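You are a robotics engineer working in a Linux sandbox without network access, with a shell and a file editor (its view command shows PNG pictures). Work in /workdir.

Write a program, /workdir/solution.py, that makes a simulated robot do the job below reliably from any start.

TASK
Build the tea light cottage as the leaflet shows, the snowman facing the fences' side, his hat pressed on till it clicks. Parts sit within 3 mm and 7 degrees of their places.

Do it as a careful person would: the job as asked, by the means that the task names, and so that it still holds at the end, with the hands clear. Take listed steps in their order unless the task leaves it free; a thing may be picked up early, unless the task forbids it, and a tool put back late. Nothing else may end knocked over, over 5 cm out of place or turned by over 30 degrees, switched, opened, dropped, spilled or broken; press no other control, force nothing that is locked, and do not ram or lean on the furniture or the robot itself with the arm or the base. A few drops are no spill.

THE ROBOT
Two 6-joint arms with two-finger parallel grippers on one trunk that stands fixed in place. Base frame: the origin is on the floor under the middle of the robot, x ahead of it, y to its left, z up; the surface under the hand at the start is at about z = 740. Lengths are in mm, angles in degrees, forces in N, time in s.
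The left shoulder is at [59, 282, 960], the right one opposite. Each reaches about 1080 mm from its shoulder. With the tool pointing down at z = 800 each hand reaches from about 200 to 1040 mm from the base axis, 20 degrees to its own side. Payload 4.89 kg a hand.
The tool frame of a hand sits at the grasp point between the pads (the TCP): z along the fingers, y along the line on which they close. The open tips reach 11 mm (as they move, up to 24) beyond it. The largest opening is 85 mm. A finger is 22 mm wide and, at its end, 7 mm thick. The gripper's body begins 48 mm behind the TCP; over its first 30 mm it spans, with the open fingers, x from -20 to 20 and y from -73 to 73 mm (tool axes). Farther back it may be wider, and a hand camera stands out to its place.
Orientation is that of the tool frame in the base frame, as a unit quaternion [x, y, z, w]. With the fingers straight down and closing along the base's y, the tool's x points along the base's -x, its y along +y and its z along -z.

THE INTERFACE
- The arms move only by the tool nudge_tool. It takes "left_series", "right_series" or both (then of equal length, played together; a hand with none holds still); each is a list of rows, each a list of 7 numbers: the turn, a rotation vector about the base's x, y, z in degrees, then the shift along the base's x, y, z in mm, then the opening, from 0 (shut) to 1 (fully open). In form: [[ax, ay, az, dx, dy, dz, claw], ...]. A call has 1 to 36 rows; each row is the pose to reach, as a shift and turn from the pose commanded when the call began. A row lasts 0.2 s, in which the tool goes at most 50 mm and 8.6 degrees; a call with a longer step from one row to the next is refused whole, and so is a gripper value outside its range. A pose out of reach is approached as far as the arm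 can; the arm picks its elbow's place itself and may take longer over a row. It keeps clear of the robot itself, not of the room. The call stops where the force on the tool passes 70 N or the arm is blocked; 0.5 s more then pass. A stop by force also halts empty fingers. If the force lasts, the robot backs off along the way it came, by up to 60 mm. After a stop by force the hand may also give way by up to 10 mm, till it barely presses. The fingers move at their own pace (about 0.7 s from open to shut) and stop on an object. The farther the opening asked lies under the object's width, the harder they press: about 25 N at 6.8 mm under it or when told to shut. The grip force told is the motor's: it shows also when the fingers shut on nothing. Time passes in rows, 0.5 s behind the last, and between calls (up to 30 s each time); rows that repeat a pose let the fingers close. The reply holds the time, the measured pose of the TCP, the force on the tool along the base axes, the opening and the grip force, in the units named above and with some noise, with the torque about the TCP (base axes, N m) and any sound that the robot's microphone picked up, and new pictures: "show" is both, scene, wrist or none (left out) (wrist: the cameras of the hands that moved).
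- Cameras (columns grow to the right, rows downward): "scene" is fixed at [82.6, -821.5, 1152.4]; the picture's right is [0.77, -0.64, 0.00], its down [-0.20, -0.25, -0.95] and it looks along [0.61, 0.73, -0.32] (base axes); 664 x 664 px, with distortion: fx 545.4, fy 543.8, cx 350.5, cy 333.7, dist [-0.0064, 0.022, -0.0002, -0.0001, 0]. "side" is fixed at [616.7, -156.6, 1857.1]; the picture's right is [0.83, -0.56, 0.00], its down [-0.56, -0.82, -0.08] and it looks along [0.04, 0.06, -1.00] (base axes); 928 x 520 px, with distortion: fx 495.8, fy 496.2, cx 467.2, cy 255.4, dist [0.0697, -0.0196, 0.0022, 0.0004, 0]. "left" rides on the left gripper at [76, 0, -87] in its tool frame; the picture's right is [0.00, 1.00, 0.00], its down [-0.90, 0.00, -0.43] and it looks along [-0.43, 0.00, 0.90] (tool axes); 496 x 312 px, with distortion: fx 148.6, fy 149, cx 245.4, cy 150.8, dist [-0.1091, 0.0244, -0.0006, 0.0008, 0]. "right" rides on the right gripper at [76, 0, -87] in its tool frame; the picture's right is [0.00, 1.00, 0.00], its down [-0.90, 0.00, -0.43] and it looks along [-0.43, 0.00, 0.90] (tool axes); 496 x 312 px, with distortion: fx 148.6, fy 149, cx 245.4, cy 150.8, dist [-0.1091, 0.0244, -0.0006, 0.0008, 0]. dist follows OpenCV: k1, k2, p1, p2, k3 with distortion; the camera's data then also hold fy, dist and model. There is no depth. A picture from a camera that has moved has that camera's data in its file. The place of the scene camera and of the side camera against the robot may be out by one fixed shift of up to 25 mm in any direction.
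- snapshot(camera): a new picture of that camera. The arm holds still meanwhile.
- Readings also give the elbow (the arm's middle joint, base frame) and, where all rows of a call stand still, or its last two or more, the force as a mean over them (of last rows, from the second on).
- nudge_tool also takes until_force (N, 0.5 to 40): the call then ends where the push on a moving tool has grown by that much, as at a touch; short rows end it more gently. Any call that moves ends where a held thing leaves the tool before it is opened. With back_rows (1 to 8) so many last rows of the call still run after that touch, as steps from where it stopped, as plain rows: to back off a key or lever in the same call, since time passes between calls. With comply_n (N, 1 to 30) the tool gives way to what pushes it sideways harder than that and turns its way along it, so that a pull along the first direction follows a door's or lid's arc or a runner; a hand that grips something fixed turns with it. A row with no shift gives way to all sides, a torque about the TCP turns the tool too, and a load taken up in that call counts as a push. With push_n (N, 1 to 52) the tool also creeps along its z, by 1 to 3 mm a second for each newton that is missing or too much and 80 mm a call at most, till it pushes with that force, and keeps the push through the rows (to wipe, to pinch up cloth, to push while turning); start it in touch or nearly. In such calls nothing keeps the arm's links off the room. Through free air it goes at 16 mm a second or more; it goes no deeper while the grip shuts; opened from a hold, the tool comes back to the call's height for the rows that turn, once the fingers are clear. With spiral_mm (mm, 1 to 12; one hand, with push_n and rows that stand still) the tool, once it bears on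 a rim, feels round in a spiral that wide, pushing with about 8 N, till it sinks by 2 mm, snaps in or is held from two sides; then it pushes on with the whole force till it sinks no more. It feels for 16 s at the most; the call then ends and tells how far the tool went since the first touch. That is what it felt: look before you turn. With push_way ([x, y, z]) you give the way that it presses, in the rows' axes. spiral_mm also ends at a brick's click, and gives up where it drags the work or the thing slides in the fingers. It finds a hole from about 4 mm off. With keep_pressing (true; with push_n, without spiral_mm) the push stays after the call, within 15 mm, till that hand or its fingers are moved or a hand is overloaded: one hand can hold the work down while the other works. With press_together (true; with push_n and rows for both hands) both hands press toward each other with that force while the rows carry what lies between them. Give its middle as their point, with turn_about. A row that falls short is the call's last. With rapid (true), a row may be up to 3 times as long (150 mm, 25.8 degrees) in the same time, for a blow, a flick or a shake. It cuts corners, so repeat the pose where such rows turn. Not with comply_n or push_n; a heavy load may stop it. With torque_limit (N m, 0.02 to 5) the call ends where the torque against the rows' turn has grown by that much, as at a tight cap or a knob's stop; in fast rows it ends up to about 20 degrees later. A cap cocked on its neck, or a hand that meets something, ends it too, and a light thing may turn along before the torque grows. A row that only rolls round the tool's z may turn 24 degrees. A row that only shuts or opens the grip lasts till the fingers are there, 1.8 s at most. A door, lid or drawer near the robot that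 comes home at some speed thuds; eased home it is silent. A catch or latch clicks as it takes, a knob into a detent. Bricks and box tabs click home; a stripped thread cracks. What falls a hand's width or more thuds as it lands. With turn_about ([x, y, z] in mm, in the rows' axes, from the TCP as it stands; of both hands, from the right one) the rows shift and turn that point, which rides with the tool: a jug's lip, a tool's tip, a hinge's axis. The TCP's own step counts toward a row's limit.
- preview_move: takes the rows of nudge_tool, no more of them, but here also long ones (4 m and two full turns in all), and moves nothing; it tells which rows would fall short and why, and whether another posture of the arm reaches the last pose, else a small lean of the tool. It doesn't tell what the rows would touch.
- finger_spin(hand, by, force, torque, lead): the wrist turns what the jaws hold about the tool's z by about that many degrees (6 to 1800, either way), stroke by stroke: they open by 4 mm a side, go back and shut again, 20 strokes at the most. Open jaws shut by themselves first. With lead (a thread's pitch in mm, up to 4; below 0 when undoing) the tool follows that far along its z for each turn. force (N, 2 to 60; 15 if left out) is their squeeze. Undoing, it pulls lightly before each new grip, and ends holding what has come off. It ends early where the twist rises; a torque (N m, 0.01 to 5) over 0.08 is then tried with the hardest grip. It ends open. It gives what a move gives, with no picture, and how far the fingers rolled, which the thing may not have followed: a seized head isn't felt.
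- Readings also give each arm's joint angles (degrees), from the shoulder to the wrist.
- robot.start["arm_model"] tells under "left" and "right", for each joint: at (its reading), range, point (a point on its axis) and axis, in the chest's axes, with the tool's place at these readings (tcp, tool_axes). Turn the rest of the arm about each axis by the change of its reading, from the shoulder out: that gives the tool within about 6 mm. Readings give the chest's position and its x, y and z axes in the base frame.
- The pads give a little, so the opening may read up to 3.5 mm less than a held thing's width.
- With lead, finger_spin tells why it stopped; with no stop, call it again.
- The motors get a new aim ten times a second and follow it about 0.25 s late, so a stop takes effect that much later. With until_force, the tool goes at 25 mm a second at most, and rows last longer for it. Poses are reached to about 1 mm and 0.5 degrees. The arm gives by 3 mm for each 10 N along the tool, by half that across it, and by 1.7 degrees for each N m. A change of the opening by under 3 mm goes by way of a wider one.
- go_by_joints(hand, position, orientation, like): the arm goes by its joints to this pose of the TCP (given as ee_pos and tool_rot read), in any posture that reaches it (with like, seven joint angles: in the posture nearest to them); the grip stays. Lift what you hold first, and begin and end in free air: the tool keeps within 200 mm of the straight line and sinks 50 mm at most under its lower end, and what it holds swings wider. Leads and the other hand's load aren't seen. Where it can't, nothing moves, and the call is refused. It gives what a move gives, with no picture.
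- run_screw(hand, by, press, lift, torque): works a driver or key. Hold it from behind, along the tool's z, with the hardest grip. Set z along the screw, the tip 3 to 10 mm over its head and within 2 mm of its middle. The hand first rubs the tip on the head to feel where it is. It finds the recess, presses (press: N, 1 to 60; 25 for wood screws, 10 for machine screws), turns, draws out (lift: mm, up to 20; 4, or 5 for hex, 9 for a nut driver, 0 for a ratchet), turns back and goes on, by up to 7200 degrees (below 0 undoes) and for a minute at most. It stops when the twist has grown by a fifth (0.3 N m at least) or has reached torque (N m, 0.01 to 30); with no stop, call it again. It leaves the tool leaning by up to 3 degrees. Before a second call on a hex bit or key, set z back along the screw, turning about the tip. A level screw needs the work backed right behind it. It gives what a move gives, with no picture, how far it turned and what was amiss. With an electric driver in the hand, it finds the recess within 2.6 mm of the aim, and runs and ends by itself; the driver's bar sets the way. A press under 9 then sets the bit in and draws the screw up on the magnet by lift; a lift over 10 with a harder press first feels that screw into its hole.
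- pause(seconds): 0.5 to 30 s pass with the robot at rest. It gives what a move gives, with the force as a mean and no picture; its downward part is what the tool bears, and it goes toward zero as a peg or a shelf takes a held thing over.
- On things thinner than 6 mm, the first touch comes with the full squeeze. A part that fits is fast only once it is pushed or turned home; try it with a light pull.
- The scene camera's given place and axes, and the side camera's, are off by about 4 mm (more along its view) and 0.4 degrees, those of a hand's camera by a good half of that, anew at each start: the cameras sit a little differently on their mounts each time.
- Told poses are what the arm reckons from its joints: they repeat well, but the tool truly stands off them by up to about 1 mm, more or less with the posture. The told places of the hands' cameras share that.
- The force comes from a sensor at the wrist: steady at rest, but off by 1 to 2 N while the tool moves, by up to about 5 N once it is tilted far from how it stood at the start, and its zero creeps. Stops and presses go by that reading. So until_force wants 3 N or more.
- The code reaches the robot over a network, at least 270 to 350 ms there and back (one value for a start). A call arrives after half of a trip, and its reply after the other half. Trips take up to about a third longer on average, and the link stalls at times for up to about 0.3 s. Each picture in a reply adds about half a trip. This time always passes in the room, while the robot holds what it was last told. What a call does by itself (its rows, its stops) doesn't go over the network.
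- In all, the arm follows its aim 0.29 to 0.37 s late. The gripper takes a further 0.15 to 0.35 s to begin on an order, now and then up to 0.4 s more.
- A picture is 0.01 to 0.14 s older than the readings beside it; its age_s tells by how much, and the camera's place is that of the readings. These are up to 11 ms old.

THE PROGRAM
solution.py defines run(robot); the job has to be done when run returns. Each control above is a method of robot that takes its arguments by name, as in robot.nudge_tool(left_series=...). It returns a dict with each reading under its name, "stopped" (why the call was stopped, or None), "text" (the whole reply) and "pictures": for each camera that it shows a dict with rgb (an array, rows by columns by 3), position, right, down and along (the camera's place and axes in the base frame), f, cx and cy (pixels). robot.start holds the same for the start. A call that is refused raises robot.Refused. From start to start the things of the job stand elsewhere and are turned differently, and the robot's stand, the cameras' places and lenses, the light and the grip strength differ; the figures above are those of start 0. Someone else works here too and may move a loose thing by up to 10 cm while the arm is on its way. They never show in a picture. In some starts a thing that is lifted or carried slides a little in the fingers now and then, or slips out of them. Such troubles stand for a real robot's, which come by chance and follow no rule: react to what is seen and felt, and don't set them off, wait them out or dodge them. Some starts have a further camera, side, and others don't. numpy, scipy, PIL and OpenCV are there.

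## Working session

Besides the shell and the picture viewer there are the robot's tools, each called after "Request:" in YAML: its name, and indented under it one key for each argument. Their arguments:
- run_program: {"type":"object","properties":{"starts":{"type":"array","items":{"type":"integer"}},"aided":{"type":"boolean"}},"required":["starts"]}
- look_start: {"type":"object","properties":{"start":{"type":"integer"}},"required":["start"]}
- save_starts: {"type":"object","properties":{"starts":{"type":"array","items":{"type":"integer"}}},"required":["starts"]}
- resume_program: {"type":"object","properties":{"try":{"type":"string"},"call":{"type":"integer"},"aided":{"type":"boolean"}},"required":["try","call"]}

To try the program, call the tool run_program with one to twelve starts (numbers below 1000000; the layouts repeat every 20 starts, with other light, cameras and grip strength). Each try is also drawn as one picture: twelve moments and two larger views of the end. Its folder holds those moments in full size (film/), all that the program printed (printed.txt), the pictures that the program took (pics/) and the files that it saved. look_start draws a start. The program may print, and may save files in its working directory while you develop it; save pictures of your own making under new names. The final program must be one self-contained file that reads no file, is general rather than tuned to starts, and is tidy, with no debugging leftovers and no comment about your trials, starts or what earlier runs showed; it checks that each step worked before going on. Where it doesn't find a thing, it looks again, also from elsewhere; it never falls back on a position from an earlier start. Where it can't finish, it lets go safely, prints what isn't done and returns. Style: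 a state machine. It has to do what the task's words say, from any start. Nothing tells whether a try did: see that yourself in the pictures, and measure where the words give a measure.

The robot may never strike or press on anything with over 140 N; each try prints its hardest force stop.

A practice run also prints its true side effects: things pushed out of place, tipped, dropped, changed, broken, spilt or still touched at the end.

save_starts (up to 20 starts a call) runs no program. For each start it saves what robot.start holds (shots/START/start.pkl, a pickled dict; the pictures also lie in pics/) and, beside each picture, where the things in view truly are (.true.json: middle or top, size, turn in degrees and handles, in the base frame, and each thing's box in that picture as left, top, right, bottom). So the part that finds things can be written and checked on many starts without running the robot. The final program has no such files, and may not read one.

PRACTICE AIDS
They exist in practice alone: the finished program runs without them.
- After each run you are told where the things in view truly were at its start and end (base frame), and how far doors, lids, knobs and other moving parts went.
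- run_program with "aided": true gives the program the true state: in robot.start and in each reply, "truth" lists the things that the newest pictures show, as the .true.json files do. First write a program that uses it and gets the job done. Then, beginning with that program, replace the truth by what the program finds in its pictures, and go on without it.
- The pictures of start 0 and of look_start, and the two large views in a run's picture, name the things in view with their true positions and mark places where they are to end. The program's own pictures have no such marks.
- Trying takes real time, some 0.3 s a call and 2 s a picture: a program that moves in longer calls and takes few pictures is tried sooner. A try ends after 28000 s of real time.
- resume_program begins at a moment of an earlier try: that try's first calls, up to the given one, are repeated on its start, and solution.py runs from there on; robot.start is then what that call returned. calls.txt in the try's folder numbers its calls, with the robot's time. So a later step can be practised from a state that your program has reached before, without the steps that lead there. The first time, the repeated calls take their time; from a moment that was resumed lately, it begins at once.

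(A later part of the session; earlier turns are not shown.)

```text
truly, at the end (base frame, mm): cottage plinth middle [705.0, -36.0, 752.0], turned -89.0 degrees; battery tea light middle [615.0, -378.0, 773.0], turned 45.0 degrees; grooved corner post middle [521.0, 351.0, 789.0], turned -77.0 degrees; grooved corner post middle [535.0, 290.0, 789.0], turned -77.0 degrees; grooved corner post middle [548.0, 230.0, 789.0], turned -77.0 degrees; grooved corner post middle [562.0, 169.0, 789.0], turned -77.0 degrees; door gable middle [716.0, 238.0, 807.0], turned -77.0 degrees; window gable middle [689.0, 355.0, 807.0], turned -77.0 degrees; cottage side wall middle [642.0, 221.0, 785.0], turned -77.0 degrees; standing fir middle [776.0, -250.0, 796.0], turned -90.0 degrees; picket fence middle [656.0, -250.0, 768.0], turned -90.0 degrees; cottage side wall middle [616.0, 338.0, 785.0], turned -77.0 degrees; standing fir middle [716.0, -250.0, 796.0], turned -90.0 degrees; picket fence middle [601.0, -250.0, 768.0], turned -90.0 degrees; gingham roof middle [820.0, -405.0, 791.0], turned 49.0 degrees; red chimney middle [472.0, -125.0, 754.0], turned 48.0 degrees
r [ 0.8  0.5 -0.5] [0.   0.11 0.  ] F [0.5 0.4 0.5] w 85.2 0.1 None []
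survey t 9.1 right [ 815.9 -450.1  965.9] err [-0.  -0.1  0.3] [0.   0.07 0.  ] F [-0.5  0.6 -0.2] w 85.2 0.0 None []
survey t 11.9 right [ 815.6 -200.   965.6] err [-0.3  0.  -0. ] [-0.11  0.07 -0.01] F [-0.4  0.  -0.7] w 85.2 0.0 None []
survey t 14.2 right [ 655.7 -150.2  943.4] err [-0.3 -0.2  0.4] [ 0.   -0.34  0.  ] F [ 0.3  0.9 -0.1] w 85.2 0.0 None []
survey t 16.5 right [ 476.3 -150.5  942.1] err [ 0.3 -0.5 -0.9] [0.   0.11 0.  ] F [ 0.5  0.4 -0.2] w 85.2 0.0 None []
 t 19.2 right [705.  -35.7 960.2] err [0.  0.3 0.2] [-0.11  0.23  0.  ] F [-0.8  0.9 -0.5] w 85.2 0.1 None []
calib t 20.8 right [705.1 -35.7 885.4] err [0.1 0.3 0.4] [ 0.34 -0.23  0.  ] F [0.3 0.1 1. ] w 85.2 0.2 None []
calib t 25.3 right [704.9 -36.  884.9] err [-0.1  0.  -0.1] [ 0.06 -0.1  -0.1 ] F [0.9 1.2 0.3] w 85.2 0.1 None []
calib t 29.8 right [705.1 -36.1 885.2] err [ 0.1 -0.1  0.2] [ 0.   -0.23  0.  ] F [ 0.1  0.8 -0.2] w 85.2 0.1 None []
calib t 34.1 right [705.  -35.9 884.9] err [ 0.   0.1 -0.1] [ 0.2  -0.11 -0.1 ] F [ 0.5  0.4 -0.1] w 85.2 0.2 None []
 t 38.5 right [704.9 -36.1 960. ] err [-0.1 -0.1  0. ] [0.11 0.   0.23] F [ 0.4  0.8 -0.1] w 85.2 0.1 None []
 t 41.8 right [ 499.9 -400.   999.7] err [-0.1  0.  -0.3] [0.11 0.   0.  ] F [ 0.7  0.3 -0.4] w 85.2 0.1 None []
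survey t 43.3 left [475.8 290.2 942.7] err [-0.2  0.2 -0.3] [0.   0.11 0.  ] F [-0.1  0.1  0.1] w 85.2 0.0 None []
survey t 45.6 left [656.3 289.9 943.1] err [ 0.3 -0.1  0.1] [0.   0.11 0.  ] F [-0.2  0.3 -0.6] w 85.2 0.1 None []
survey t 48.0 left [816.  199.6 965.5] err [ 0.1 -0.4 -0.1] [ 0.21 -0.06  0.14] F [-0.7  0.  -0.5] w 85.2 0.0 None []
survey t 51.3 left [475.7  80.4 943.6] err [-0.3  0.4  0.6] [-0.11 -0.23 -0.11] F [-0.2  0.4 -0.3] w 85.2 0.1 None []
 t 54.0 left [705.2 -36.3 959.4] err [ 0.2 -0.3 -0.6] [-0.11  0.   -0.11] F [-0.6  0.5  0.2] w 85.2 0.1 None []
calib t 55.5 left [704.5 -35.7 885.7] err [-0.5  0.3  0.7] [ 0.    0.   -0.11] F [ 0.1 -0.1 -0.3] w 85.2 0.1 None []
calib t 59.8 left [705.6 -35.5 884.9] err [ 0.6  0.5 -0.1] [0.04 0.16 0.26] F [ 0.   0.  -0.1] w 85.2 0.0 None []
calib t 64.1 left [705.  -36.2 884.9] err [ 0.  -0.2 -0.1] [0.23 0.23 0.11] F [-0.4  0.3  0. ] w 85.2 0.1 None []
calib t 68.3 left [704.9 -36.3 884.9] err [-0.1 -0.3 -0.1] [ 0.02  0.26 -0.26] F [-0.5  0.1 -0.2] w 85.2 0.0 None []
 t 72.6 left [705.  -36.3 960. ] err [ 0.  -0.3  0. ] [-0.46  0.    0.11] F [-0.2 -0.1 -0.5] w 85.2 0.1 None []

start 3: the program ran to its end; ended at 75 s after 24 calls; force stops 0; side effects: none; picture: runs/007_start3/film.png
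truly, at the start (base frame, mm): cottage plinth middle [631.0, 139.0, 752.0], turned -164.0 degrees; battery tea light middle [634.0, -273.0, 773.0], turned 168.0 degrees; grooved corner post middle [650.0, 517.0, 789.0], turned -98.0 degrees; grooved corner post middle [641.0, 456.0, 789.0], turned -98.0 degrees; grooved corner post middle [632.0, 395.0, 789.0], turned -98.0 degrees; grooved corner post middle [624.0, 333.0, 789.0], turned -98.0 degrees; door gable middle [792.0, 342.0, 807.0], turned -98.0 degrees; window gable middle [809.0, 461.0, 807.0], turned -98.0 degrees; cottage side wall middle [717.0, 353.0, 785.0], turned -98.0 degrees; standing fir middle [873.0, -96.0, 796.0], turned -89.0 degrees; picket fence middle [753.0, -99.0, 768.0], turned -89.0 degrees; cottage side wall middle [734.0, 472.0, 785.0], turned -98.0 degrees; standing fir middle [813.0, -98.0, 796.0], turned -89.0 degrees; picket fence middle [698.0, -101.0, 768.0], turned -89.0 degrees; gingham roof middle [816.0, -235.0, 800.0], turned -89.0 degrees; red chimney middle [581.0, -144.0, 754.0], turned -177.0 degrees
truly, at the end (base frame, mm): cottage plinth middle [631.0, 139.0, 752.0], turned -164.0 degrees; battery tea light middle [634.0, -273.0, 773.0], turned 168.0 degrees; grooved corner post middle [650.0, 517.0, 789.0], turned -98.0 degrees; grooved corner post middle [641.0, 456.0, 789.0], turned -98.0 degrees; grooved corner post middle [632.0, 395.0, 789.0], turned -98.0 degrees; grooved corner post middle [624.0, 333.0, 789.0], turned -98.0 degrees; door gable middle [792.0, 342.0, 807.0], turned -98.0 degrees; window gable middle [809.0, 461.0, 807.0], turned -98.0 degrees; cottage side wall middle [717.0, 353.0, 785.0], turned -98.0 degrees; standing fir middle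 [873.0, -96.0, 796.0], turned -89.0 degrees; picket fence middle [753.0, -99.0, 768.0], turned -89.0 degrees; cottage side wall middle [734.0, 472.0, 785.0], turned -98.0 degrees; standing fir middle [813.0, -98.0, 796.0], turned -89.0 degrees; picket fence middle [698.0, -101.0, 768.0], turned -89.0 degrees; gingham roof middle [816.0, -235.0, 800.0], turned -89.0 degrees; red chimney middle [581.0, -144.0, 754.0], turned -177.0 degrees
5.9 -449.5  942.6] err [-0.1  0.5 -0.4] [0.   0.11 0.  ] F [-1.  -0.2 -1. ] w 85.1 0.0 None []
survey t 9.9 right [ 816.2 -450.5  965.8] err [ 0.3 -0.5  0.2] [ 0.   -0.06  0.  ] F [-2.1  0.2 -1. ] w 85.1 0.0 None []
survey t 12.7 right [ 815.6 -199.8  965.4] err [-0.3  0.2 -0.2] [ 0.   -0.06  0.  ] F [-1.6 -0.3 -0.8] w 85.1 0.1 None []
survey t 15.1 right [ 656.2 -150.5  943.6] err [ 0.2 -0.5  0.6] [ 0.    0.23 -0.11] F [-0.1  0.4 -1.5] w 85.1 0.0 None []
survey t 17.4 right [ 475.5 -150.   942.6] err [-0.5  0.  -0.4] [ 0.11 -0.11 -0.11] F [-0.4  0.  -0.9] w 85.1 0.2 None []
 t 20.6 right [630.6 139.3 959.4] err [-0.4  0.3 -0.6] [-0.11 -0.11  0.34] F [-0.9 -0.7 -0.5] w 85.1 0.1 None []
calib t 22.2 right [631.9 139.  886. ] err [0.9 0.  1. ] [-0.11 -0.11 -0.23] F [-1.2 -0.5 -0.6] w 85.1 0.0 None []
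calib t 26.6 right [630.9 138.8 884.5] err [-0.1 -0.2 -0.5] [-0.1  -0.06  0.26] F [-0.8 -0.6 -0.7] w 85.1 0.0 None []
calib t 31.0 right [630.9 139.2 884.9] err [-0.1  0.2 -0.1] [-0.11  0.23  0.  ] F [-0.5 -0.2 -0.6] w 85.1 0.0 None []
calib t 35.4 right [631.1 139.2 885.3] err [0.1 0.2 0.3] [-0.1   0.06 -0.26] F [-0.9  0.3 -0.7] w 85.1 0.0 None []
 t 39.8 right [631.2 138.9 959.4] err [ 0.2 -0.1 -0.6] [-0.11 -0.11  0.11] F [-0.1  0.1 -1.2] w 85.1 0.0 None []
 t 43.8 right [ 499.1 -400.6 1000.2] err [-0.9 -0.6  0.2] [0. 0. 0.] F [ 0.   0.2 -0.8] w 85.1 0.1 None []
survey t 45.4 left [475.7 289.7 943.8] err [-0.3 -0.3  0.8] [0. 0. 0.] F [0.8 0.9 0.5] w 85.1 0.1 None []
survey t 47.8 left [656.  290.3 942.4] err [ 0.   0.3 -0.6] [0. 0. 0.] F [1.1 0.6 0.5] w 85.1 0.3 None []
survey t 50.2 left [815.9 199.3 965.7] err [-0.  -0.7  0.1] [0.1  0.07 0.13] F [-0.1  1.2  0.8] w 85.1 0.0 None []
survey t 53.6 left [475.9  80.7 943.5] err [-0.1  0.7  0.5] [ 0.    0.   -0.11] F [0.2 0.3 0.9] w 85.1 0.1 None []
 t 56.0 left [631.1 138.7 959.8] err [ 0.1 -0.3 -0.2] [ 0.    0.   -0.11] F [-0.1  1.1  0.5] w 85.1 0.1 None []
calib t 57.6 left [631.  139.2 884.8] err [ 0.   0.2 -0.2] [ 0.    0.   -0.11] F [0.6 0.9 0.2] w 85.1 0.1 None []
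calib t 62.0 left [631.1 139.2 884.9] err [ 0.1  0.2 -0.1] [-0.06  0.1   0.41] F [0.5 0.9 1.5] w 85.1 0.1 None []
calib t 66.4 left [630.4 138.6 885. ] err [-0.6 -0.4  0. ] [ 0.   -0.11 -0.11] F [0.2 0.6 0.8] w 85.1 0.1 None []
calib t 70.8 left [631.9 138.9 885.1] err [ 0.9 -0.1  0.1] [-0.1   0.06 -0.1 ] F [0.7 1.1 0.6] w 85.1 0.1 None []
 t 75.2 left [631.3 139.5 960.7] err [0.3 0.5 0.7] [-0.23  0.23 -0.11] F [-0.2  0.9  0.5] w 85.1 0.0 None []

start 4: the program ran to its end; ended at 75 s after 24 calls; force stops 0; side effects: none; picture: runs/007_start4/film.png
truly, at the start (base frame, mm): cottage plinth middle [665.0, -32.0, 752.0], turned -88.0 degrees; battery tea light middle [499.0, -84.0, 757.0], turned -2.0 degrees; grooved corner post middle [516.0, 346.0, 789.0], turned -84.0 degrees; grooved corner post middle [523.0, 284.0, 789.0], turned -84.0 degrees; grooved corner post middle [529.0, 223.0, 789.0], turned -84.0 degrees; grooved corner post middle [536.0, 161.0, 789.0], turned -84.0 degrees; door gable middle [696.0, 211.0, 807.0], turned -84.0 degrees; window gable middle [684.0, 330.0, 807.0], turned -84.0 degrees; cottage side wall middle [622.0, 203.0, 785.0], turned -84.0 degrees; standing fir middle [717.0, -254.0, 796.0], turned -91.0 degrees; picket fence middle [597.0, -252.0, 768.0], turned -91.0 degrees; cottage side wall middle [609.0, 322.0, 785.0], turned -84.0 degrees; standing fir middle [657.0, -253.0, 796.0], turned -91.0 degrees; picket fence middle [542.0, -251.0, 768.0], turned -91.0 degrees; gingham roof middle [633.0, -487.0, 791.0], turned -136.0 degrees; red chimney middle [397.0, -221.0, 754.0], turned 43.0 degrees
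truly, at the end (base frame, mm): cottage plinth middle [665.0, -32.0, 752.0], turned -88.0 degrees; battery tea light middle [499.0, -84.0, 757.0], turned -2.0 degrees; grooved corner post middle [516.0, 346.0, 789.0], turned -84.0 degrees; grooved corner post middle [523.0, 284.0, 789.0], turned -84.0 degrees; grooved corner post middle [529.0, 223.0, 789.0], turned -84.0 degrees; grooved corner post middle [536.0, 161.0, 789.0], turned -84.0 degrees; door gable middle [696.0, 211.0, 807.0], turned -84.0 degrees; window gable middle [684.0, 330.0, 807.0], turned -84.0 degrees; cottage side wall middle [622.0, 203.0, 785.0], turned -84.0 degrees; standing fir middle [717.0, -254.0, 796.0], turned -91.0 degrees; picket fence middle [597.0, -252.0, 768.0], turned -91.0 degrees; cottage side wall middle [609.0, 322.0, 785.0], turned -84.0 degrees; standing fir middle [657.0, -253.0, 796.0], turned -91.0 degrees; picket fence middle [542.0, -251.0, 768.0], turned -91.0 degrees; gingham roof middle [633.0, -487.0, 791.0], turned -136.0 degrees; red chimney middle [397.0, -221.0, 754.0], turned 43.0 degrees
 -449.9  942.3] err [-0.7  0.1 -0.7] [0. 0. 0.] F [-0.4 -0.2  0.3] w 85.3 0.2 None []
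survey t 9.9 right [ 815.7 -449.9  966. ] err [-0.2  0.1  0.4] [0.   0.05 0.  ] F [-0.5 -0.1  0. ] w 85.3 0.1 None []
survey t 12.6 right [ 815.8 -199.7  965.7] err [-0.1  0.3  0.1] [0.   0.07 0.  ] F [-0.3 -0.6  0.1] w 85.3 0.0 None []
survey t 15.0 right [ 656.3 -150.6  943. ] err [ 0.3 -0.6  0. ] [-0.11  0.   -0.11] F [-0.1 -0.7 -0.1] w 85.3 0.0 None []
survey t 17.3 right [ 476.2 -150.1  942.7] err [ 0.2 -0.1 -0.3] [-0.11 -0.11 -0.11] F [ 0.3  0.3 -0.4] w 85.3 0.0 None []
 t 19.9 right [664.5 -31.9 959.9] err [-0.5  0.1 -0.1] [0.   0.11 0.34] F [-0.5 -0.9 -0.4] w 85.3 0.0 None []
calib t 21.5 right [665.3 -32.4 885.4] err [ 0.3 -0.4  0.4] [ 0.11  0.   -0.11] F [-0.4 -0.3 -0.1] w 85.3 0.1 None []
calib t 25.8 right [665.4 -32.3 885.1] err [ 0.4 -0.3  0.1] [ 0.06 -0.1  -0.1 ] F [ 0.1 -0.7  0.1] w 85.3 0.1 None []
calib t 30.4 right [664.9 -31.5 884.7] err [-0.1  0.5 -0.3] [0.11 0.   0.  ] F [-0.6  0.2 -0.3] w 85.3 0.1 None []
calib t 34.8 right [665.1 -31.2 885.1] err [0.1 0.8 0.1] [-0.14  0.21  0.1 ] F [-0.1  0.   0.1] w 85.3 0.0 None []
 t 39.3 right [664.7 -32.2 960.1] err [-0.3 -0.2  0.1] [-0.23 -0.23 -0.23] F [ 0.2  0.  -1. ] w 85.3 0.1 None []
 t 42.7 right [ 499.5 -400.1  999.4] err [-0.5 -0.1 -0.6] [0. 0. 0.] F [-0.5  0.  -0.1] w 85.3 0.0 None []
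survey t 44.4 left [475.6 290.5 943.4] err [-0.4  0.5  0.4] [0.   0.11 0.  ] F [ 0.2 -0.5  0.2] w 85.3 0.0 None []
survey t 46.8 left [656.5 289.9 942.4] err [ 0.5 -0.1 -0.6] [0.   0.11 0.  ] F [-0.3  0.1  0.1] w 85.3 0.1 None []
survey t 49.2 left [815.9 199.6 966.5] err [-0.  -0.4  0.9] [ 0.1  -0.06  0.13] F [ 0.5  0.9 -0.6] w 85.3 0.0 None []
survey t 52.5 left [476.2  80.6 943.1] err [0.2 0.6 0.1] [ 0.   -0.34  0.  ] F [0.4 0.8 0.2] w 85.3 0.1 None []
 t 55.1 left [664.9 -32.  959.8] err [-0.1  0.  -0.2] [-0.23  0.23  0.  ] F [-0.6  0.6  0.1] w 85.3 0.1 None []
calib t 56.7 left [665.  -32.1 885. ] err [ 0.  -0.1  0. ] [ 0.23 -0.11  0.  ] F [-0.2  0.2  0.2] w 85.3 0.1 None []
calib t 61.4 left [665.1 -32.  885.1] err [0.1 0.  0.1] [-0.06  0.1   0.  ] F [0.2 0.4 0.2] w 85.3 0.1 None []
calib t 65.8 left [665.2 -32.  884.8] err [ 0.2  0.  -0.2] [0.   0.11 0.  ] F [ 0.2 -0.2  0.2] w 85.3 0.1 None []
calib t 70.2 left [664.6 -32.1 884.8] err [-0.4 -0.1 -0.2] [-0.  -0.  -0.1] F [0.3 0.2 0. ] w 85.3 0.1 None []
 t 74.5 left [664.8 -31.9 960. ] err [-0.2  0.1  0. ] [-0.34  0.    0.11] F [-0.2  0.2 -0.7] w 85.3 0.1 None []

start 5: the program ran to its end; ended at 71 s after 24 calls; force stops 0; side effects: none; picture: runs/007_start5/film.png
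truly, at the start (base frame, mm): cottage plinth middle [473.0, 57.0, 752.0], turned 1.0 degrees; battery tea light middle [641.0, -114.0, 757.0], turned 53.0 degrees; grooved corner post middle [534.0, 397.0, 789.0], turned -91.0 degrees; grooved corner post middle [533.0, 335.0, 789.0], turned -91.0 degrees; grooved corner post middle [532.0, 273.0, 789.0], turned -91.0 degrees; grooved corner post middle [531.0, 211.0, 789.0], turned -91.0 degrees; door gable middle [697.0, 242.0, 807.0], turned -91.0 degrees; window gable middle [699.0, 362.0, 807.0], turned -91.0 degrees; cottage side wall middle [622.0, 243.0, 785.0], turned -91.0 degrees; standing fir middle [726.0, -200.0, 796.0], turned -90.0 degrees; picket fence middle [606.0, -200.0, 768.0], turned -90.0 degrees; cottage side wall middle [624.0, 363.0, 785.0], turned -91.0 degrees; standing fir middle [666.0, -200.0, 796.0], turned -90.0 degrees; picket fence middle [551.0, -200.0, 768.0], turned -90.0 degrees; gingham roof middle [775.0, -341.0, 791.0], turned 129.0 degrees; red chimney middle [481.0, -104.0, 754.0], turned 28.0 degrees
truly, at the end (base frame, mm): cottage plinth middle [473.0, 57.0, 752.0], turned 1.0 degrees; battery tea light middle [641.0, -114.0, 757.0], turned 53.0 degrees; grooved corner post middle [534.0, 397.0, 789.0], turned -91.0 degrees; grooved corner post middle [533.0, 335.0, 789.0], turned -91.0 degrees; grooved corner post middle [532.0, 273.0, 789.0], turned -91.0 degrees; grooved corner post middle [531.0, 211.0, 789.0], turned -91.0 degrees; door gable middle [697.0, 242.0, 807.0], turned -91.0 degrees; window gable middle [699.0, 362.0, 807.0], turned -91.0 degrees; cottage side wall middle [622.0, 243.0, 785.0], turned -91.0 degrees; standing fir middle [726.0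, -200.0, 796.0], turned -90.0 degrees; picket fence middle [606.0, -200.0, 768.0], turned -90.0 degrees; cottage side wall middle [624.0, 363.0, 785.0], turned -91.0 degrees; standing fir middle [666.0, -200.0, 796.0], turned -90.0 degrees; picket fence middle [551.0, -200.0, 768.0], turned -90.0 degrees; gingham roof middle [775.0, -341.0, 791.0], turned 129.0 degrees; red chimney middle [481.0, -104.0, 754.0], turned 28.0 degrees
.1] err [0.2 0.4 0.1] [0.   0.11 0.  ] F [-0.4 -0.6 -0.2] w 85.1 0.1 None []
survey t 9.6 right [ 816.  -450.8  966. ] err [ 0.1 -0.8  0.4] [ 0.01 -0.06 -0.11] F [-0.5 -0.3 -0.2] w 85.1 0.0 None []
survey t 12.2 right [ 815.5 -199.7  964.8] err [-0.4  0.3 -0.8] [ 0.01 -0.06 -0.11] F [-0.4 -1.  -0.1] w 85.1 0.2 None []
survey t 14.6 right [ 656.1 -149.7  943.1] err [0.1 0.3 0.1] [ 0.   -0.11  0.  ] F [ 0.6 -1.1 -0.7] w 85.1 0.1 None []
survey t 16.9 right [ 475.9 -150.   942.8] err [-0.1  0.  -0.2] [ 0.   -0.23  0.  ] F [ 0.  -0.7  0. ] w 85.1 0.1 None []
 t 19.3 right [473.2  56.8 960. ] err [ 0.2 -0.2  0. ] [0.   0.23 0.  ] F [ 0.  -1.1 -0.7] w 85.1 0.1 None []
calib t 20.9 right [473.3  57.2 885. ] err [0.3 0.2 0. ] [0.11 0.23 0.  ] F [ 0.   0.1 -0.4] w 85.1 0.0 None []
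calib t 25.3 right [473.2  56.9 885.2] err [ 0.2 -0.1  0.2] [-0.02  0.26  0.16] F [ 0.2  0.  -0.4] w 85.1 0.0 None []
calib t 29.6 right [472.8  57.3 885.4] err [-0.2  0.3  0.4] [-0.11 -0.23  0.11] F [ 0.3 -0.4 -0.6] w 85.1 0.0 None []
calib t 33.7 right [472.9  57.2 884.9] err [-0.1  0.2 -0.1] [-0.16 -0.04 -0.1 ] F [-0.4 -0.5 -0.2] w 85.1 0.1 None []
 t 37.9 right [472.7  56.6 959.9] err [-0.3 -0.4 -0.1] [ 0.    0.11 -0.23] F [ 0.4 -0.9  0. ] w 85.1 0.1 None []
 t 41.4 right [ 500.2 -400.5 1000.1] err [ 0.2 -0.5  0.1] [ 0.11 -0.    0.11] F [-0.2 -0.3 -0.5] w 85.1 0.1 None []
survey t 42.9 left [476.7 289.8 943.1] err [ 0.7 -0.2  0.1] [0.   0.11 0.  ] F [0.7 0.2 0.4] w 85.1 0.0 None []
survey t 45.2 left [655.7 290.1 942.9] err [-0.3  0.1 -0.1] [0.   0.11 0.  ] F [ 0.  -0.1  0.6] w 85.1 0.0 None []
survey t 47.4 left [815.9 199.6 965.6] err [-0.  -0.4 -0. ] [-0.24 -0.06  0.08] F [-0.8  0.8  0.7] w 85.1 0.1 None []
survey t 50.7 left [476.   80.1 943.5] err [0.  0.1 0.5] [ 0.11  0.   -0.11] F [0.2 0.3 0.5] w 85.1 0.0 None []
 t 52.1 left [472.7  57.6 959.8] err [-0.3  0.6 -0.2] [ 0.11  0.   -0.11] F [-0.1  0.   0.5] w 85.1 0.0 None []
calib t 53.6 left [472.3  56.6 885. ] err [-0.7 -0.4  0. ] [ 0.11  0.11 -0.23] F [0.3 0.  0.2] w 85.1 0.1 None []
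calib t 57.8 left [473.8  56.6 885.1] err [ 0.8 -0.4  0.1] [-0.06  0.1   0.26] F [0.8 0.1 0.1] w 85.1 0.0 None []
calib t 62.1 left [472.8  57.1 884.9] err [-0.2  0.1 -0.1] [0.   0.   0.11] F [ 0.6 -0.2  0.5] w 85.1 0.1 None []
calib t 66.2 left [473.   57.1 885.1] err [0.  0.1 0.1] [ 0.3  -0.17  0.25] F [0.1 0.  0.3] w 85.1 0.0 None []
 t 70.6 left [472.9  57.  960.1] err [-0.1  0.   0.1] [ 0.11 -0.23 -0.11] F [ 0.2 -0.1 -0.4] w 85.1 0.1 None []

start 6: the program ran to its end; ended at 75 s after 24 calls; force stops 0; side effects: none; picture: runs/007_start6/film.png
truly, at the start (base frame, mm): cottage plinth middle [643.0, 18.0, 752.0], turned 158.0 degrees; battery tea light middle [591.0, -440.0, 757.0], turned 175.0 degrees; grooved corner post middle [532.0, 387.0, 789.0], turned -74.0 degrees; grooved corner post middle [549.0, 328.0, 789.0], turned -74.0 degrees; grooved corner post middle [566.0, 268.0, 789.0], turned -74.0 degrees; grooved corner post middle [583.0, 209.0, 789.0], turned -74.0 degrees; door gable middle [733.0, 286.0, 807.0], turned -74.0 degrees; window gable middle [700.0, 401.0, 807.0], turned -74.0 degrees; cottage side wall middle [660.0, 265.0, 785.0], turned -74.0 degrees; standing fir middle [767.0, -191.0, 796.0], turned -89.0 degrees; picket fence middle [647.0, -193.0, 768.0], turned -89.0 degrees; cottage side wall middle [628.0, 380.0, 785.0], turned -74.0 degrees; standing fir middle [707.0, -192.0, 796.0], turned -89.0 degrees; picket fence middle [592.0, -194.0, 768.0], turned -89.0 degrees; gingham roof middle [787.0, -319.0, 791.0], turned 151.0 degrees; red chimney middle [624.0, -298.0, 770.0], turned -122.0 degrees
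truly, at the end (base frame, mm): cottage plinth middle [643.0, 18.0, 752.0], turned 158.0 degrees; battery tea light middle [591.0, -440.0, 757.0], turned 175.0 degrees; grooved corner post middle [532.0, 387.0, 789.0], turned -74.0 degrees; grooved corner post middle [549.0, 328.0, 789.0], turned -74.0 degrees; grooved corner post middle [566.0, 268.0, 789.0], turned -74.0 degrees; grooved corner post middle [583.0, 209.0, 789.0], turned -74.0 degrees; door gable middle [733.0, 286.0, 807.0], turned -74.0 degrees; window gable middle [700.0, 401.0, 807.0], turned -74.0 degrees; cottage side wall middle [660.0, 265.0, 785.0], turned -74.0 degrees; standing fir middle [767.0, -191.0, 796.0], turned -89.0 degrees; picket fence middle [647.0, -193.0, 768.0], turned -89.0 degrees; cottage side wall middle [628.0, 380.0, 785.0], turned -74.0 degrees; standing fir middle [707.0, -192.0, 796.0], turned -89.0 degrees; picket fence middle [592.0, -194.0, 768.0], turned -89.0 degrees; gingham roof middle [787.0, -319.0, 791.0], turned 151.0 degrees; red chimney middle [624.0, -298.0, 770.0], turned -122.0 degrees
r [ 0.3  0.1 -0.6] [ 0.    0.   -0.11] F [-0.9 -0.3  0.4] w 85.3 0.1 None []
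survey t 9.8 right [ 815.9 -450.   965.9] err [-0.   0.   0.3] [-0.03  0.18  0.23] F [-0.4  0.6  0.7] w 85.3 0.2 None []
survey t 12.6 right [ 815.5 -200.1  965.1] err [-0.4 -0.1 -0.5] [-0.03  0.18  0.23] F [-0.1 -0.4  0.7] w 85.3 0.2 None []
survey t 15.1 right [ 655.8 -149.8  943.6] err [-0.2  0.2  0.6] [ 0.   -0.34 -0.11] F [-0.7 -0.1  0.7] w 85.3 0.1 None []
survey t 17.5 right [ 476.5 -150.   942.1] err [ 0.5  0.  -0.9] [-0.11  0.   -0.11] F [0.1 0.  0.5] w 85.3 0.0 None []
 t 20.1 right [642.5  18.2 960.7] err [-0.5  0.2  0.7] [-0.23  0.11 -0.11] F [-0.8 -0.6  0.3] w 85.3 0.0 None []
calib t 21.8 right [643.4  17.7 884.5] err [ 0.4 -0.3 -0.5] [ 0.46 -0.23 -0.11] F [-0.5 -0.5  0.6] w 85.3 0.0 None []
calib t 26.2 right [642.3  17.8 884.9] err [-0.7 -0.2 -0.1] [ 0.21 -0.14  0.26] F [-0.3 -0.4  0.4] w 85.3 0.0 None []
calib t 30.6 right [643.5  18.2 885.1] err [0.5 0.2 0.1] [0.   0.   0.11] F [-0.7 -0.3  0.9] w 85.3 0.1 None []
calib t 34.8 right [643.5  18.1 884.8] err [ 0.5  0.1 -0.2] [ 0.21  0.14 -0.26] F [-0.3 -0.1  0.4] w 85.3 0.0 None []
 t 39.4 right [643.4  18.1 960.2] err [0.4 0.1 0.2] [-0.34  0.23  0.23] F [-0.8 -0.3  0.2] w 85.3 0.1 None []
 t 43.0 right [ 499.1 -399.9 1000.7] err [-0.9  0.1  0.7] [0.   0.   0.11] F [-0.2  0.1  0.4] w 85.3 0.1 None []
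survey t 44.8 left [475.6 290.4 943.6] err [-0.4  0.4  0.6] [0. 0. 0.] F [-0.1  0.6  0. ] w 85.3 0.0 None []
survey t 47.2 left [656.1 290.  942.8] err [ 0.1  0.  -0.2] [0. 0. 0.] F [0.  0.2 0.2] w 85.3 0.1 None []
survey t 49.6 left [816.5 199.4 966. ] err [ 0.6 -0.6  0.4] [-0.13  0.18  0.1 ] F [ 0.4  0.3 -0.3] w 85.3 0.0 None []
survey t 53.1 left [475.7  80.4 942.7] err [-0.3  0.4 -0.3] [ 0.11 -0.23 -0.11] F [ 0.4 -0.2 -0.5] w 85.3 0.2 None []
 t 55.5 left [642.8  18.6 959.6] err [-0.2  0.6 -0.4] [ 0.23 -0.11 -0.11] F [ 0.  -0.1 -0.3] w 85.3 0.2 None []
calib t 57.2 left [642.8  17.2 885.4] err [-0.2 -0.8  0.4] [-0.34  0.11 -0.11] F [0.6 0.1 0.1] w 85.3 0.0 None []
calib t 61.6 left [643.7  17.9 885.4] err [ 0.7 -0.1  0.4] [ 0.06 -0.1   0.16] F [ 0.2 -0.1 -0.3] w 85.3 0.1 None []
calib t 66.0 left [642.7  18.  884.9] err [-0.3  0.  -0.1] [0.23 0.   0.  ] F [ 0.4  0.2 -0.2] w 85.3 0.1 None []
calib t 70.6 left [642.8  18.4 884.4] err [-0.2  0.4 -0.6] [ 0.1  -0.06  0.16] F [-0.4 -0.3 -0.2] w 85.3 0.1 None []
 t 75.2 left [643.6  17.9 960.4] err [ 0.6 -0.1  0.4] [-0.11  0.23 -0.23] F [ 0.4 -0.1 -0.6] w 85.3 0.0 None []

start 8: the program ran to its end; ended at 71 s after 24 calls; force stops 0; side effects: none; picture: runs/007_start8/film.png
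truly, at the start (base frame, mm): cottage plinth middle [700.0, 1.0, 752.0], turned -93.0 degrees; battery tea light middle [532.0, -452.0, 757.0], turned -161.0 degrees; grooved corner post middle [539.0, 392.0, 789.0], turned -77.0 degrees; grooved corner post middle [553.0, 331.0, 789.0], turned -77.0 degrees; grooved corner post middle [566.0, 271.0, 789.0], turned -77.0 degrees; grooved corner post middle [580.0, 210.0, 789.0], turned -77.0 degrees; door gable middle [734.0, 278.0, 807.0], turned -77.0 degrees; window gable middle [708.0, 396.0, 807.0], turned -77.0 degrees; cottage side wall middle [661.0, 262.0, 785.0], turned -77.0 degrees; standing fir middle [766.0, -204.0, 796.0], turned -89.0 degrees; picket fence middle [646.0, -206.0, 768.0], turned -89.0 degrees; cottage side wall middle [634.0, 379.0, 785.0], turned -77.0 degrees; standing fir middle [706.0, -205.0, 796.0], turned -89.0 degrees; picket fence middle [591.0, -207.0, 768.0], turned -89.0 degrees; gingham roof middle [740.0, -435.0, 791.0], turned -28.0 degrees; red chimney middle [536.0, -276.0, 770.0], turned -152.0 degrees
truly, at the end (base frame, mm): cottage plinth middle [700.0, 1.0, 752.0], turned -93.0 degrees; battery tea light middle [532.0, -452.0, 757.0], turned -161.0 degrees; grooved corner post middle [539.0, 392.0, 789.0], turned -77.0 degrees; grooved corner post middle [553.0, 331.0, 789.0], turned -77.0 degrees; grooved corner post middle [566.0, 271.0, 789.0], turned -77.0 degrees; grooved corner post middle [580.0, 210.0, 789.0], turned -77.0 degrees; door gable middle [734.0, 278.0, 807.0], turned -77.0 degrees; window gable middle [708.0, 396.0, 807.0], turned -77.0 degrees; cottage side wall middle [661.0, 262.0, 785.0], turned -77.0 degrees; standing fir middle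 [766.0, -204.0, 796.0], turned -89.0 degrees; picket fence middle [646.0, -206.0, 768.0], turned -89.0 degrees; cottage side wall middle [634.0, 379.0, 785.0], turned -77.0 degrees; standing fir middle [706.0, -205.0, 796.0], turned -89.0 degrees; picket fence middle [591.0, -207.0, 768.0], turned -89.0 degrees; gingham roof middle [740.0, -435.0, 791.0], turned -28.0 degrees; red chimney middle [536.0, -276.0, 770.0], turned -152.0 degrees
85.2 0.2 None []
survey t 8.5 right [ 815.9 -449.6  965.9] err [-0.   0.4  0.3] [ 0.   -0.06  0.  ] F [-0.2  0.  -0.6] w 85.2 0.1 None []
survey t 11.2 right [ 816.  -200.1  965.1] err [ 0.1 -0.1 -0.5] [-0.23 -0.06 -0.03] F [ 0.5 -0.3  0.1] w 85.2 0.1 None []
survey t 13.4 right [ 656.  -150.6  943.5] err [ 0.  -0.6  0.5] [ 0.34 -0.23 -0.11] F [ 0.1 -0.4 -0.4] w 85.2 0.1 None []
survey t 15.6 right [ 475.7 -150.3  942.7] err [-0.3 -0.3 -0.3] [ 0.23  0.34 -0.11] F [-0.2  0.2  0.2] w 85.2 0.0 None []
 t 18.3 right [699.7   1.8 959.7] err [-0.3  0.8 -0.3] [-0.11  0.11 -0.11] F [-0.7 -0.9  0.1] w 85.2 0.0 None []
calib t 19.8 right [7.004e+02 4.000e-01 8.850e+02] err [ 0.4 -0.6  0. ] [0.   0.   0.34] F [-0.1 -0.8 -0.2] w 85.2 0.1 None []
calib t 24.2 right [699.8   1.2 885.2] err [-0.2  0.2  0.2] [ 0.03  0.41 -0.16] F [ 0.1  0.1 -0.5] w 85.2 0.0 None []
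calib t 28.7 right [700.    1.  885.2] err [0.  0.  0.2] [0.11 0.   0.23] F [-0.6  0.   0.2] w 85.2 0.1 None []
calib t 32.8 right [700.3   0.9 885.1] err [ 0.3 -0.1  0.1] [-0.1   0.06 -0.16] F [-0.7 -0.5  0.2] w 85.2 0.1 None []
 t 37.0 right [699.5   1.3 960.1] err [-0.5  0.3  0.1] [0. 0. 0.] F [ 0.4 -0.2 -0.2] w 85.2 0.2 None []
 t 40.5 right [ 499.6 -399.9  999.4] err [-0.4  0.1 -0.6] [ 0.11 -0.11  0.11] F [-0.1 -0.2 -0.3] w 85.2 0.2 None []
survey t 42.0 left [475.6 289.9 943.4] err [-0.4 -0.1  0.4] [0.   0.23 0.11] F [-0.2  0.   0.3] w 85.2 0.0 None []
survey t 44.2 left [656.6 289.7 941.9] err [ 0.6 -0.3 -1.1] [0.   0.23 0.  ] F [-0.6  0.  -0.3] w 85.2 0.1 None []
survey t 46.5 left [815.4 200.1 966.1] err [-0.5  0.1  0.5] [ 0.24 -0.06 -0.08] F [-0.4 -0.1  0.4] w 85.2 0.0 None []
survey t 49.8 left [476.4  79.8 943.4] err [ 0.4 -0.2  0.4] [-0.11 -0.46  0.  ] F [-0.2 -0.2 -0.3] w 85.2 0.1 None []
 t 52.2 left [699.8   1.5 959.3] err [-0.2  0.5 -0.7] [-0.11  0.34  0.  ] F [-0.2  0.5  0.2] w 85.2 0.2 None []
calib t 53.7 left [700.2   1.1 885.4] err [0.2 0.1 0.4] [ 0.23 -0.11  0.  ] F [ 0.   0.1 -0.3] w 85.2 0.0 None []
calib t 58.1 left [6.998e+02 7.000e-01 8.850e+02] err [-0.2 -0.3  0. ] [-0.21  0.14  0.  ] F [-0.1 -0.2  0. ] w 85.2 0.0 None []
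calib t 62.4 left [6.998e+02 6.000e-01 8.855e+02] err [-0.2 -0.4  0.5] [-0.11  0.    0.11] F [0.  0.2 0.1] w 85.2 0.1 None []
calib t 66.5 left [700.3   1.1 884.8] err [ 0.3  0.1 -0.2] [-0.17 -0.3  -0.1 ] F [-0.4  0.1 -0.3] w 85.2 0.0 None []
 t 70.7 left [7.002e+02 8.000e-01 9.600e+02] err [ 0.2 -0.2  0. ] [ 0.11  0.23 -0.11] F [-0.2  0.  -0.5] w 85.2 0.1 None []

start 9: the program ran to its end; ended at 74 s after 24 calls; force stops 0; side effects: none; picture: runs/007_start9/film.png
truly, at the start (base frame, mm): cottage plinth middle [479.0, -40.0, 752.0], turned 154.0 degrees; battery tea light middle [463.0, -499.0, 757.0], turned 75.0 degrees; grooved corner post middle [533.0, 342.0, 789.0], turned -92.0 degrees; grooved corner post middle [530.0, 280.0, 789.0], turned -92.0 degrees; grooved corner post middle [528.0, 218.0, 789.0], turned -92.0 degrees; grooved corner post middle [525.0, 156.0, 789.0], turned -92.0 degrees; door gable middle [692.0, 182.0, 807.0], turned -92.0 degrees; window gable middle [696.0, 302.0, 807.0], turned -92.0 degrees; cottage side wall middle [617.0, 185.0, 785.0], turned -92.0 degrees; standing fir middle [722.0, -245.0, 796.0], turned -90.0 degrees; picket fence middle [602.0, -245.0, 768.0], turned -90.0 degrees; cottage side wall middle [621.0, 305.0, 785.0], turned -92.0 degrees; standing fir middle [662.0, -245.0, 796.0], turned -90.0 degrees; picket fence middle [547.0, -245.0, 768.0], turned -90.0 degrees; gingham roof middle [671.0, -453.0, 791.0], turned 62.0 degrees; red chimney middle [504.0, -397.0, 770.0], turned -105.0 degrees
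truly, at the end (base frame, mm): cottage plinth middle [479.0, -40.0, 752.0], turned 154.0 degrees; battery tea light middle [463.0, -499.0, 757.0], turned 75.0 degrees; grooved corner post middle [533.0, 342.0, 789.0], turned -92.0 degrees; grooved corner post middle [530.0, 280.0, 789.0], turned -92.0 degrees; grooved corner post middle [528.0, 218.0, 789.0], turned -92.0 degrees; grooved corner post middle [525.0, 156.0, 789.0], turned -92.0 degrees; door gable middle [692.0, 182.0, 807.0], turned -92.0 degrees; window gable middle [696.0, 302.0, 807.0], turned -92.0 degrees; cottage side wall middle [617.0, 185.0, 785.0], turned -92.0 degrees; standing fir middle [722.0, -245.0, 796.0], turned -90.0 degrees; picket fence middle [602.0, -245.0, 768.0], turned -90.0 degrees; cottage side wall middle [621.0, 305.0, 785.0], turned -92.0 degrees; standing fir middle [662.0, -245.0, 796.0], turned -90.0 degrees; picket fence middle [547.0, -245.0, 768.0], turned -90.0 degrees; gingham roof middle [671.0, -453.0, 791.0], turned 62.0 degrees; red chimney middle [504.0, -397.0, 770.0], turned -105.0 degrees
942.1] err [ 0.1 -0.1 -0.9] [0.   0.11 0.11] F [0.7 0.4 0.7] w 85.1 0.1 None []
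survey t 9.8 right [ 815.1 -449.7  965.9] err [-0.8  0.3  0.3] [ 0.03 -0.06 -0.23] F [ 0.6  1.4 -0.7] w 85.1 0.0 None []
survey t 12.6 right [ 816.3 -200.3  965.7] err [ 0.4 -0.3  0.1] [ 0.03 -0.06 -0.23] F [ 1.   0.7 -1.2] w 85.1 0.1 None []
survey t 15.0 right [ 655.9 -149.8  943.1] err [-0.1  0.2  0.1] [ 0.   -0.11  0.11] F [ 0.7  1.  -0.3] w 85.1 0.1 None []
survey t 17.4 right [ 475.8 -150.6  943.4] err [-0.2 -0.6  0.4] [ 0.   -0.11  0.11] F [ 0.8  0.2 -0.3] w 85.1 0.1 None []
 t 19.4 right [479.3 -39.4 960. ] err [0.3 0.6 0. ] [0.11 0.34 0.11] F [ 0.8 -0.7 -0.5] w 85.1 0.1 None []
calib t 21.0 right [479.1 -40.3 884.5] err [ 0.1 -0.3 -0.5] [-0.11 -0.23  0.11] F [ 1.1  0.4 -0.6] w 85.1 0.1 None []
calib t 25.6 right [479.4 -40.2 884.9] err [ 0.4 -0.2 -0.1] [-0.2  -0.11 -0.25] F [ 0.7  0.8 -0.3] w 85.1 0.1 None []
calib t 30.2 right [478.8 -39.7 885.3] err [-0.2  0.3  0.3] [ 0.    0.11 -0.11] F [0.9 0.1 0. ] w 85.1 0.1 None []
calib t 34.6 right [478.9 -39.6 885.2] err [-0.1  0.4  0.2] [-0.11 -0.2   0.41] F [ 0.8  0.6 -0.6] w 85.1 0.1 None []
 t 39.2 right [478.7 -40.1 959.7] err [-0.3 -0.1 -0.3] [-0.23  0.   -0.34] F [ 0.8  0.1 -0.7] w 85.1 0.1 None []
 t 42.5 right [ 499.8 -400.9  999.9] err [-0.2 -0.9 -0.1] [ 0.11 -0.    0.11] F [1.2 1.  0.4] w 85.1 0.0 None []
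survey t 44.1 left [475.3 289.8 942.5] err [-0.7 -0.2 -0.5] [0. 0. 0.] F [-0.3 -0.1  0.6] w 85.1 0.0 None []
survey t 46.5 left [656.4 289.6 943.1] err [ 0.4 -0.4  0.1] [0.   0.   0.11] F [0.  0.1 0.1] w 85.1 0.0 None []
survey t 48.9 left [815.7 199.9 965.3] err [-0.2 -0.1 -0.3] [ 0.13  0.07 -0.1 ] F [-0.4  0.2  1. ] w 85.1 0.0 None []
survey t 52.3 left [476.6  81.  943.5] err [0.6 1.  0.5] [ 0.11 -0.11  0.  ] F [0.6 0.1 0. ] w 85.1 0.1 None []
 t 54.5 left [479.  -40.4 959.7] err [ 0.  -0.4 -0.3] [-0.11  0.23  0.11] F [0.6 0.1 0. ] w 85.1 0.1 None []
calib t 56.1 left [478.5 -40.2 885.2] err [-0.5 -0.2  0.2] [-0.23  0.23  0.11] F [ 0.2 -0.2  0.3] w 85.1 0.1 None []
calib t 60.7 left [478.5 -40.2 885.3] err [-0.5 -0.2  0.3] [-0.21  0.14 -0.25] F [ 0.1 -0.3  0.5] w 85.1 0.0 None []
calib t 65.3 left [479.6 -39.8 884.8] err [ 0.6  0.2 -0.2] [0.11 0.   0.23] F [ 0.  -0.2  0.2] w 85.1 0.1 None []
calib t 69.6 left [479.6 -39.8 884.6] err [ 0.6  0.2 -0.4] [-0.2   0.11 -0.26] F [0.1 0.1 0.2] w 85.1 0.1 None []
 t 74.0 left [478.7 -39.8 959.9] err [-0.3  0.2 -0.1] [-0.23  0.   -0.11] F [0.5 0.  0.2] w 85.1 0.1 None []

start 14: the program ran to its end; ended at 75 s after 24 calls; force stops 0; side effects: none; picture: runs/007_start14/film.png
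truly, at the start (base frame, mm): cottage plinth middle [611.0, -26.0, 752.0], turned -87.0 degrees; battery tea light middle [779.0, -371.0, 757.0], turned -103.0 degrees; grooved corner post middle [468.0, 349.0, 789.0], turned -70.0 degrees; grooved corner post middle [490.0, 291.0, 789.0], turned -70.0 degrees; grooved corner post middle [511.0, 233.0, 789.0], turned -70.0 degrees; grooved corner post middle [533.0, 175.0, 789.0], turned -70.0 degrees; door gable middle [676.0, 263.0, 807.0], turned -70.0 degrees; window gable middle [634.0, 376.0, 807.0], turned -70.0 degrees; cottage side wall middle [606.0, 237.0, 785.0], turned -70.0 degrees; standing fir middle [726.0, -250.0, 796.0], turned -90.0 degrees; picket fence middle [606.0, -250.0, 768.0], turned -90.0 degrees; cottage side wall middle [564.0, 349.0, 785.0], turned -70.0 degrees; standing fir middle [666.0, -250.0, 796.0], turned -90.0 degrees; picket fence middle [551.0, -250.0, 768.0], turned -90.0 degrees; gingham roof middle [647.0, -480.0, 798.0], turned -38.0 degrees; red chimney middle [406.0, -115.0, 754.0], turned -1.0 degrees
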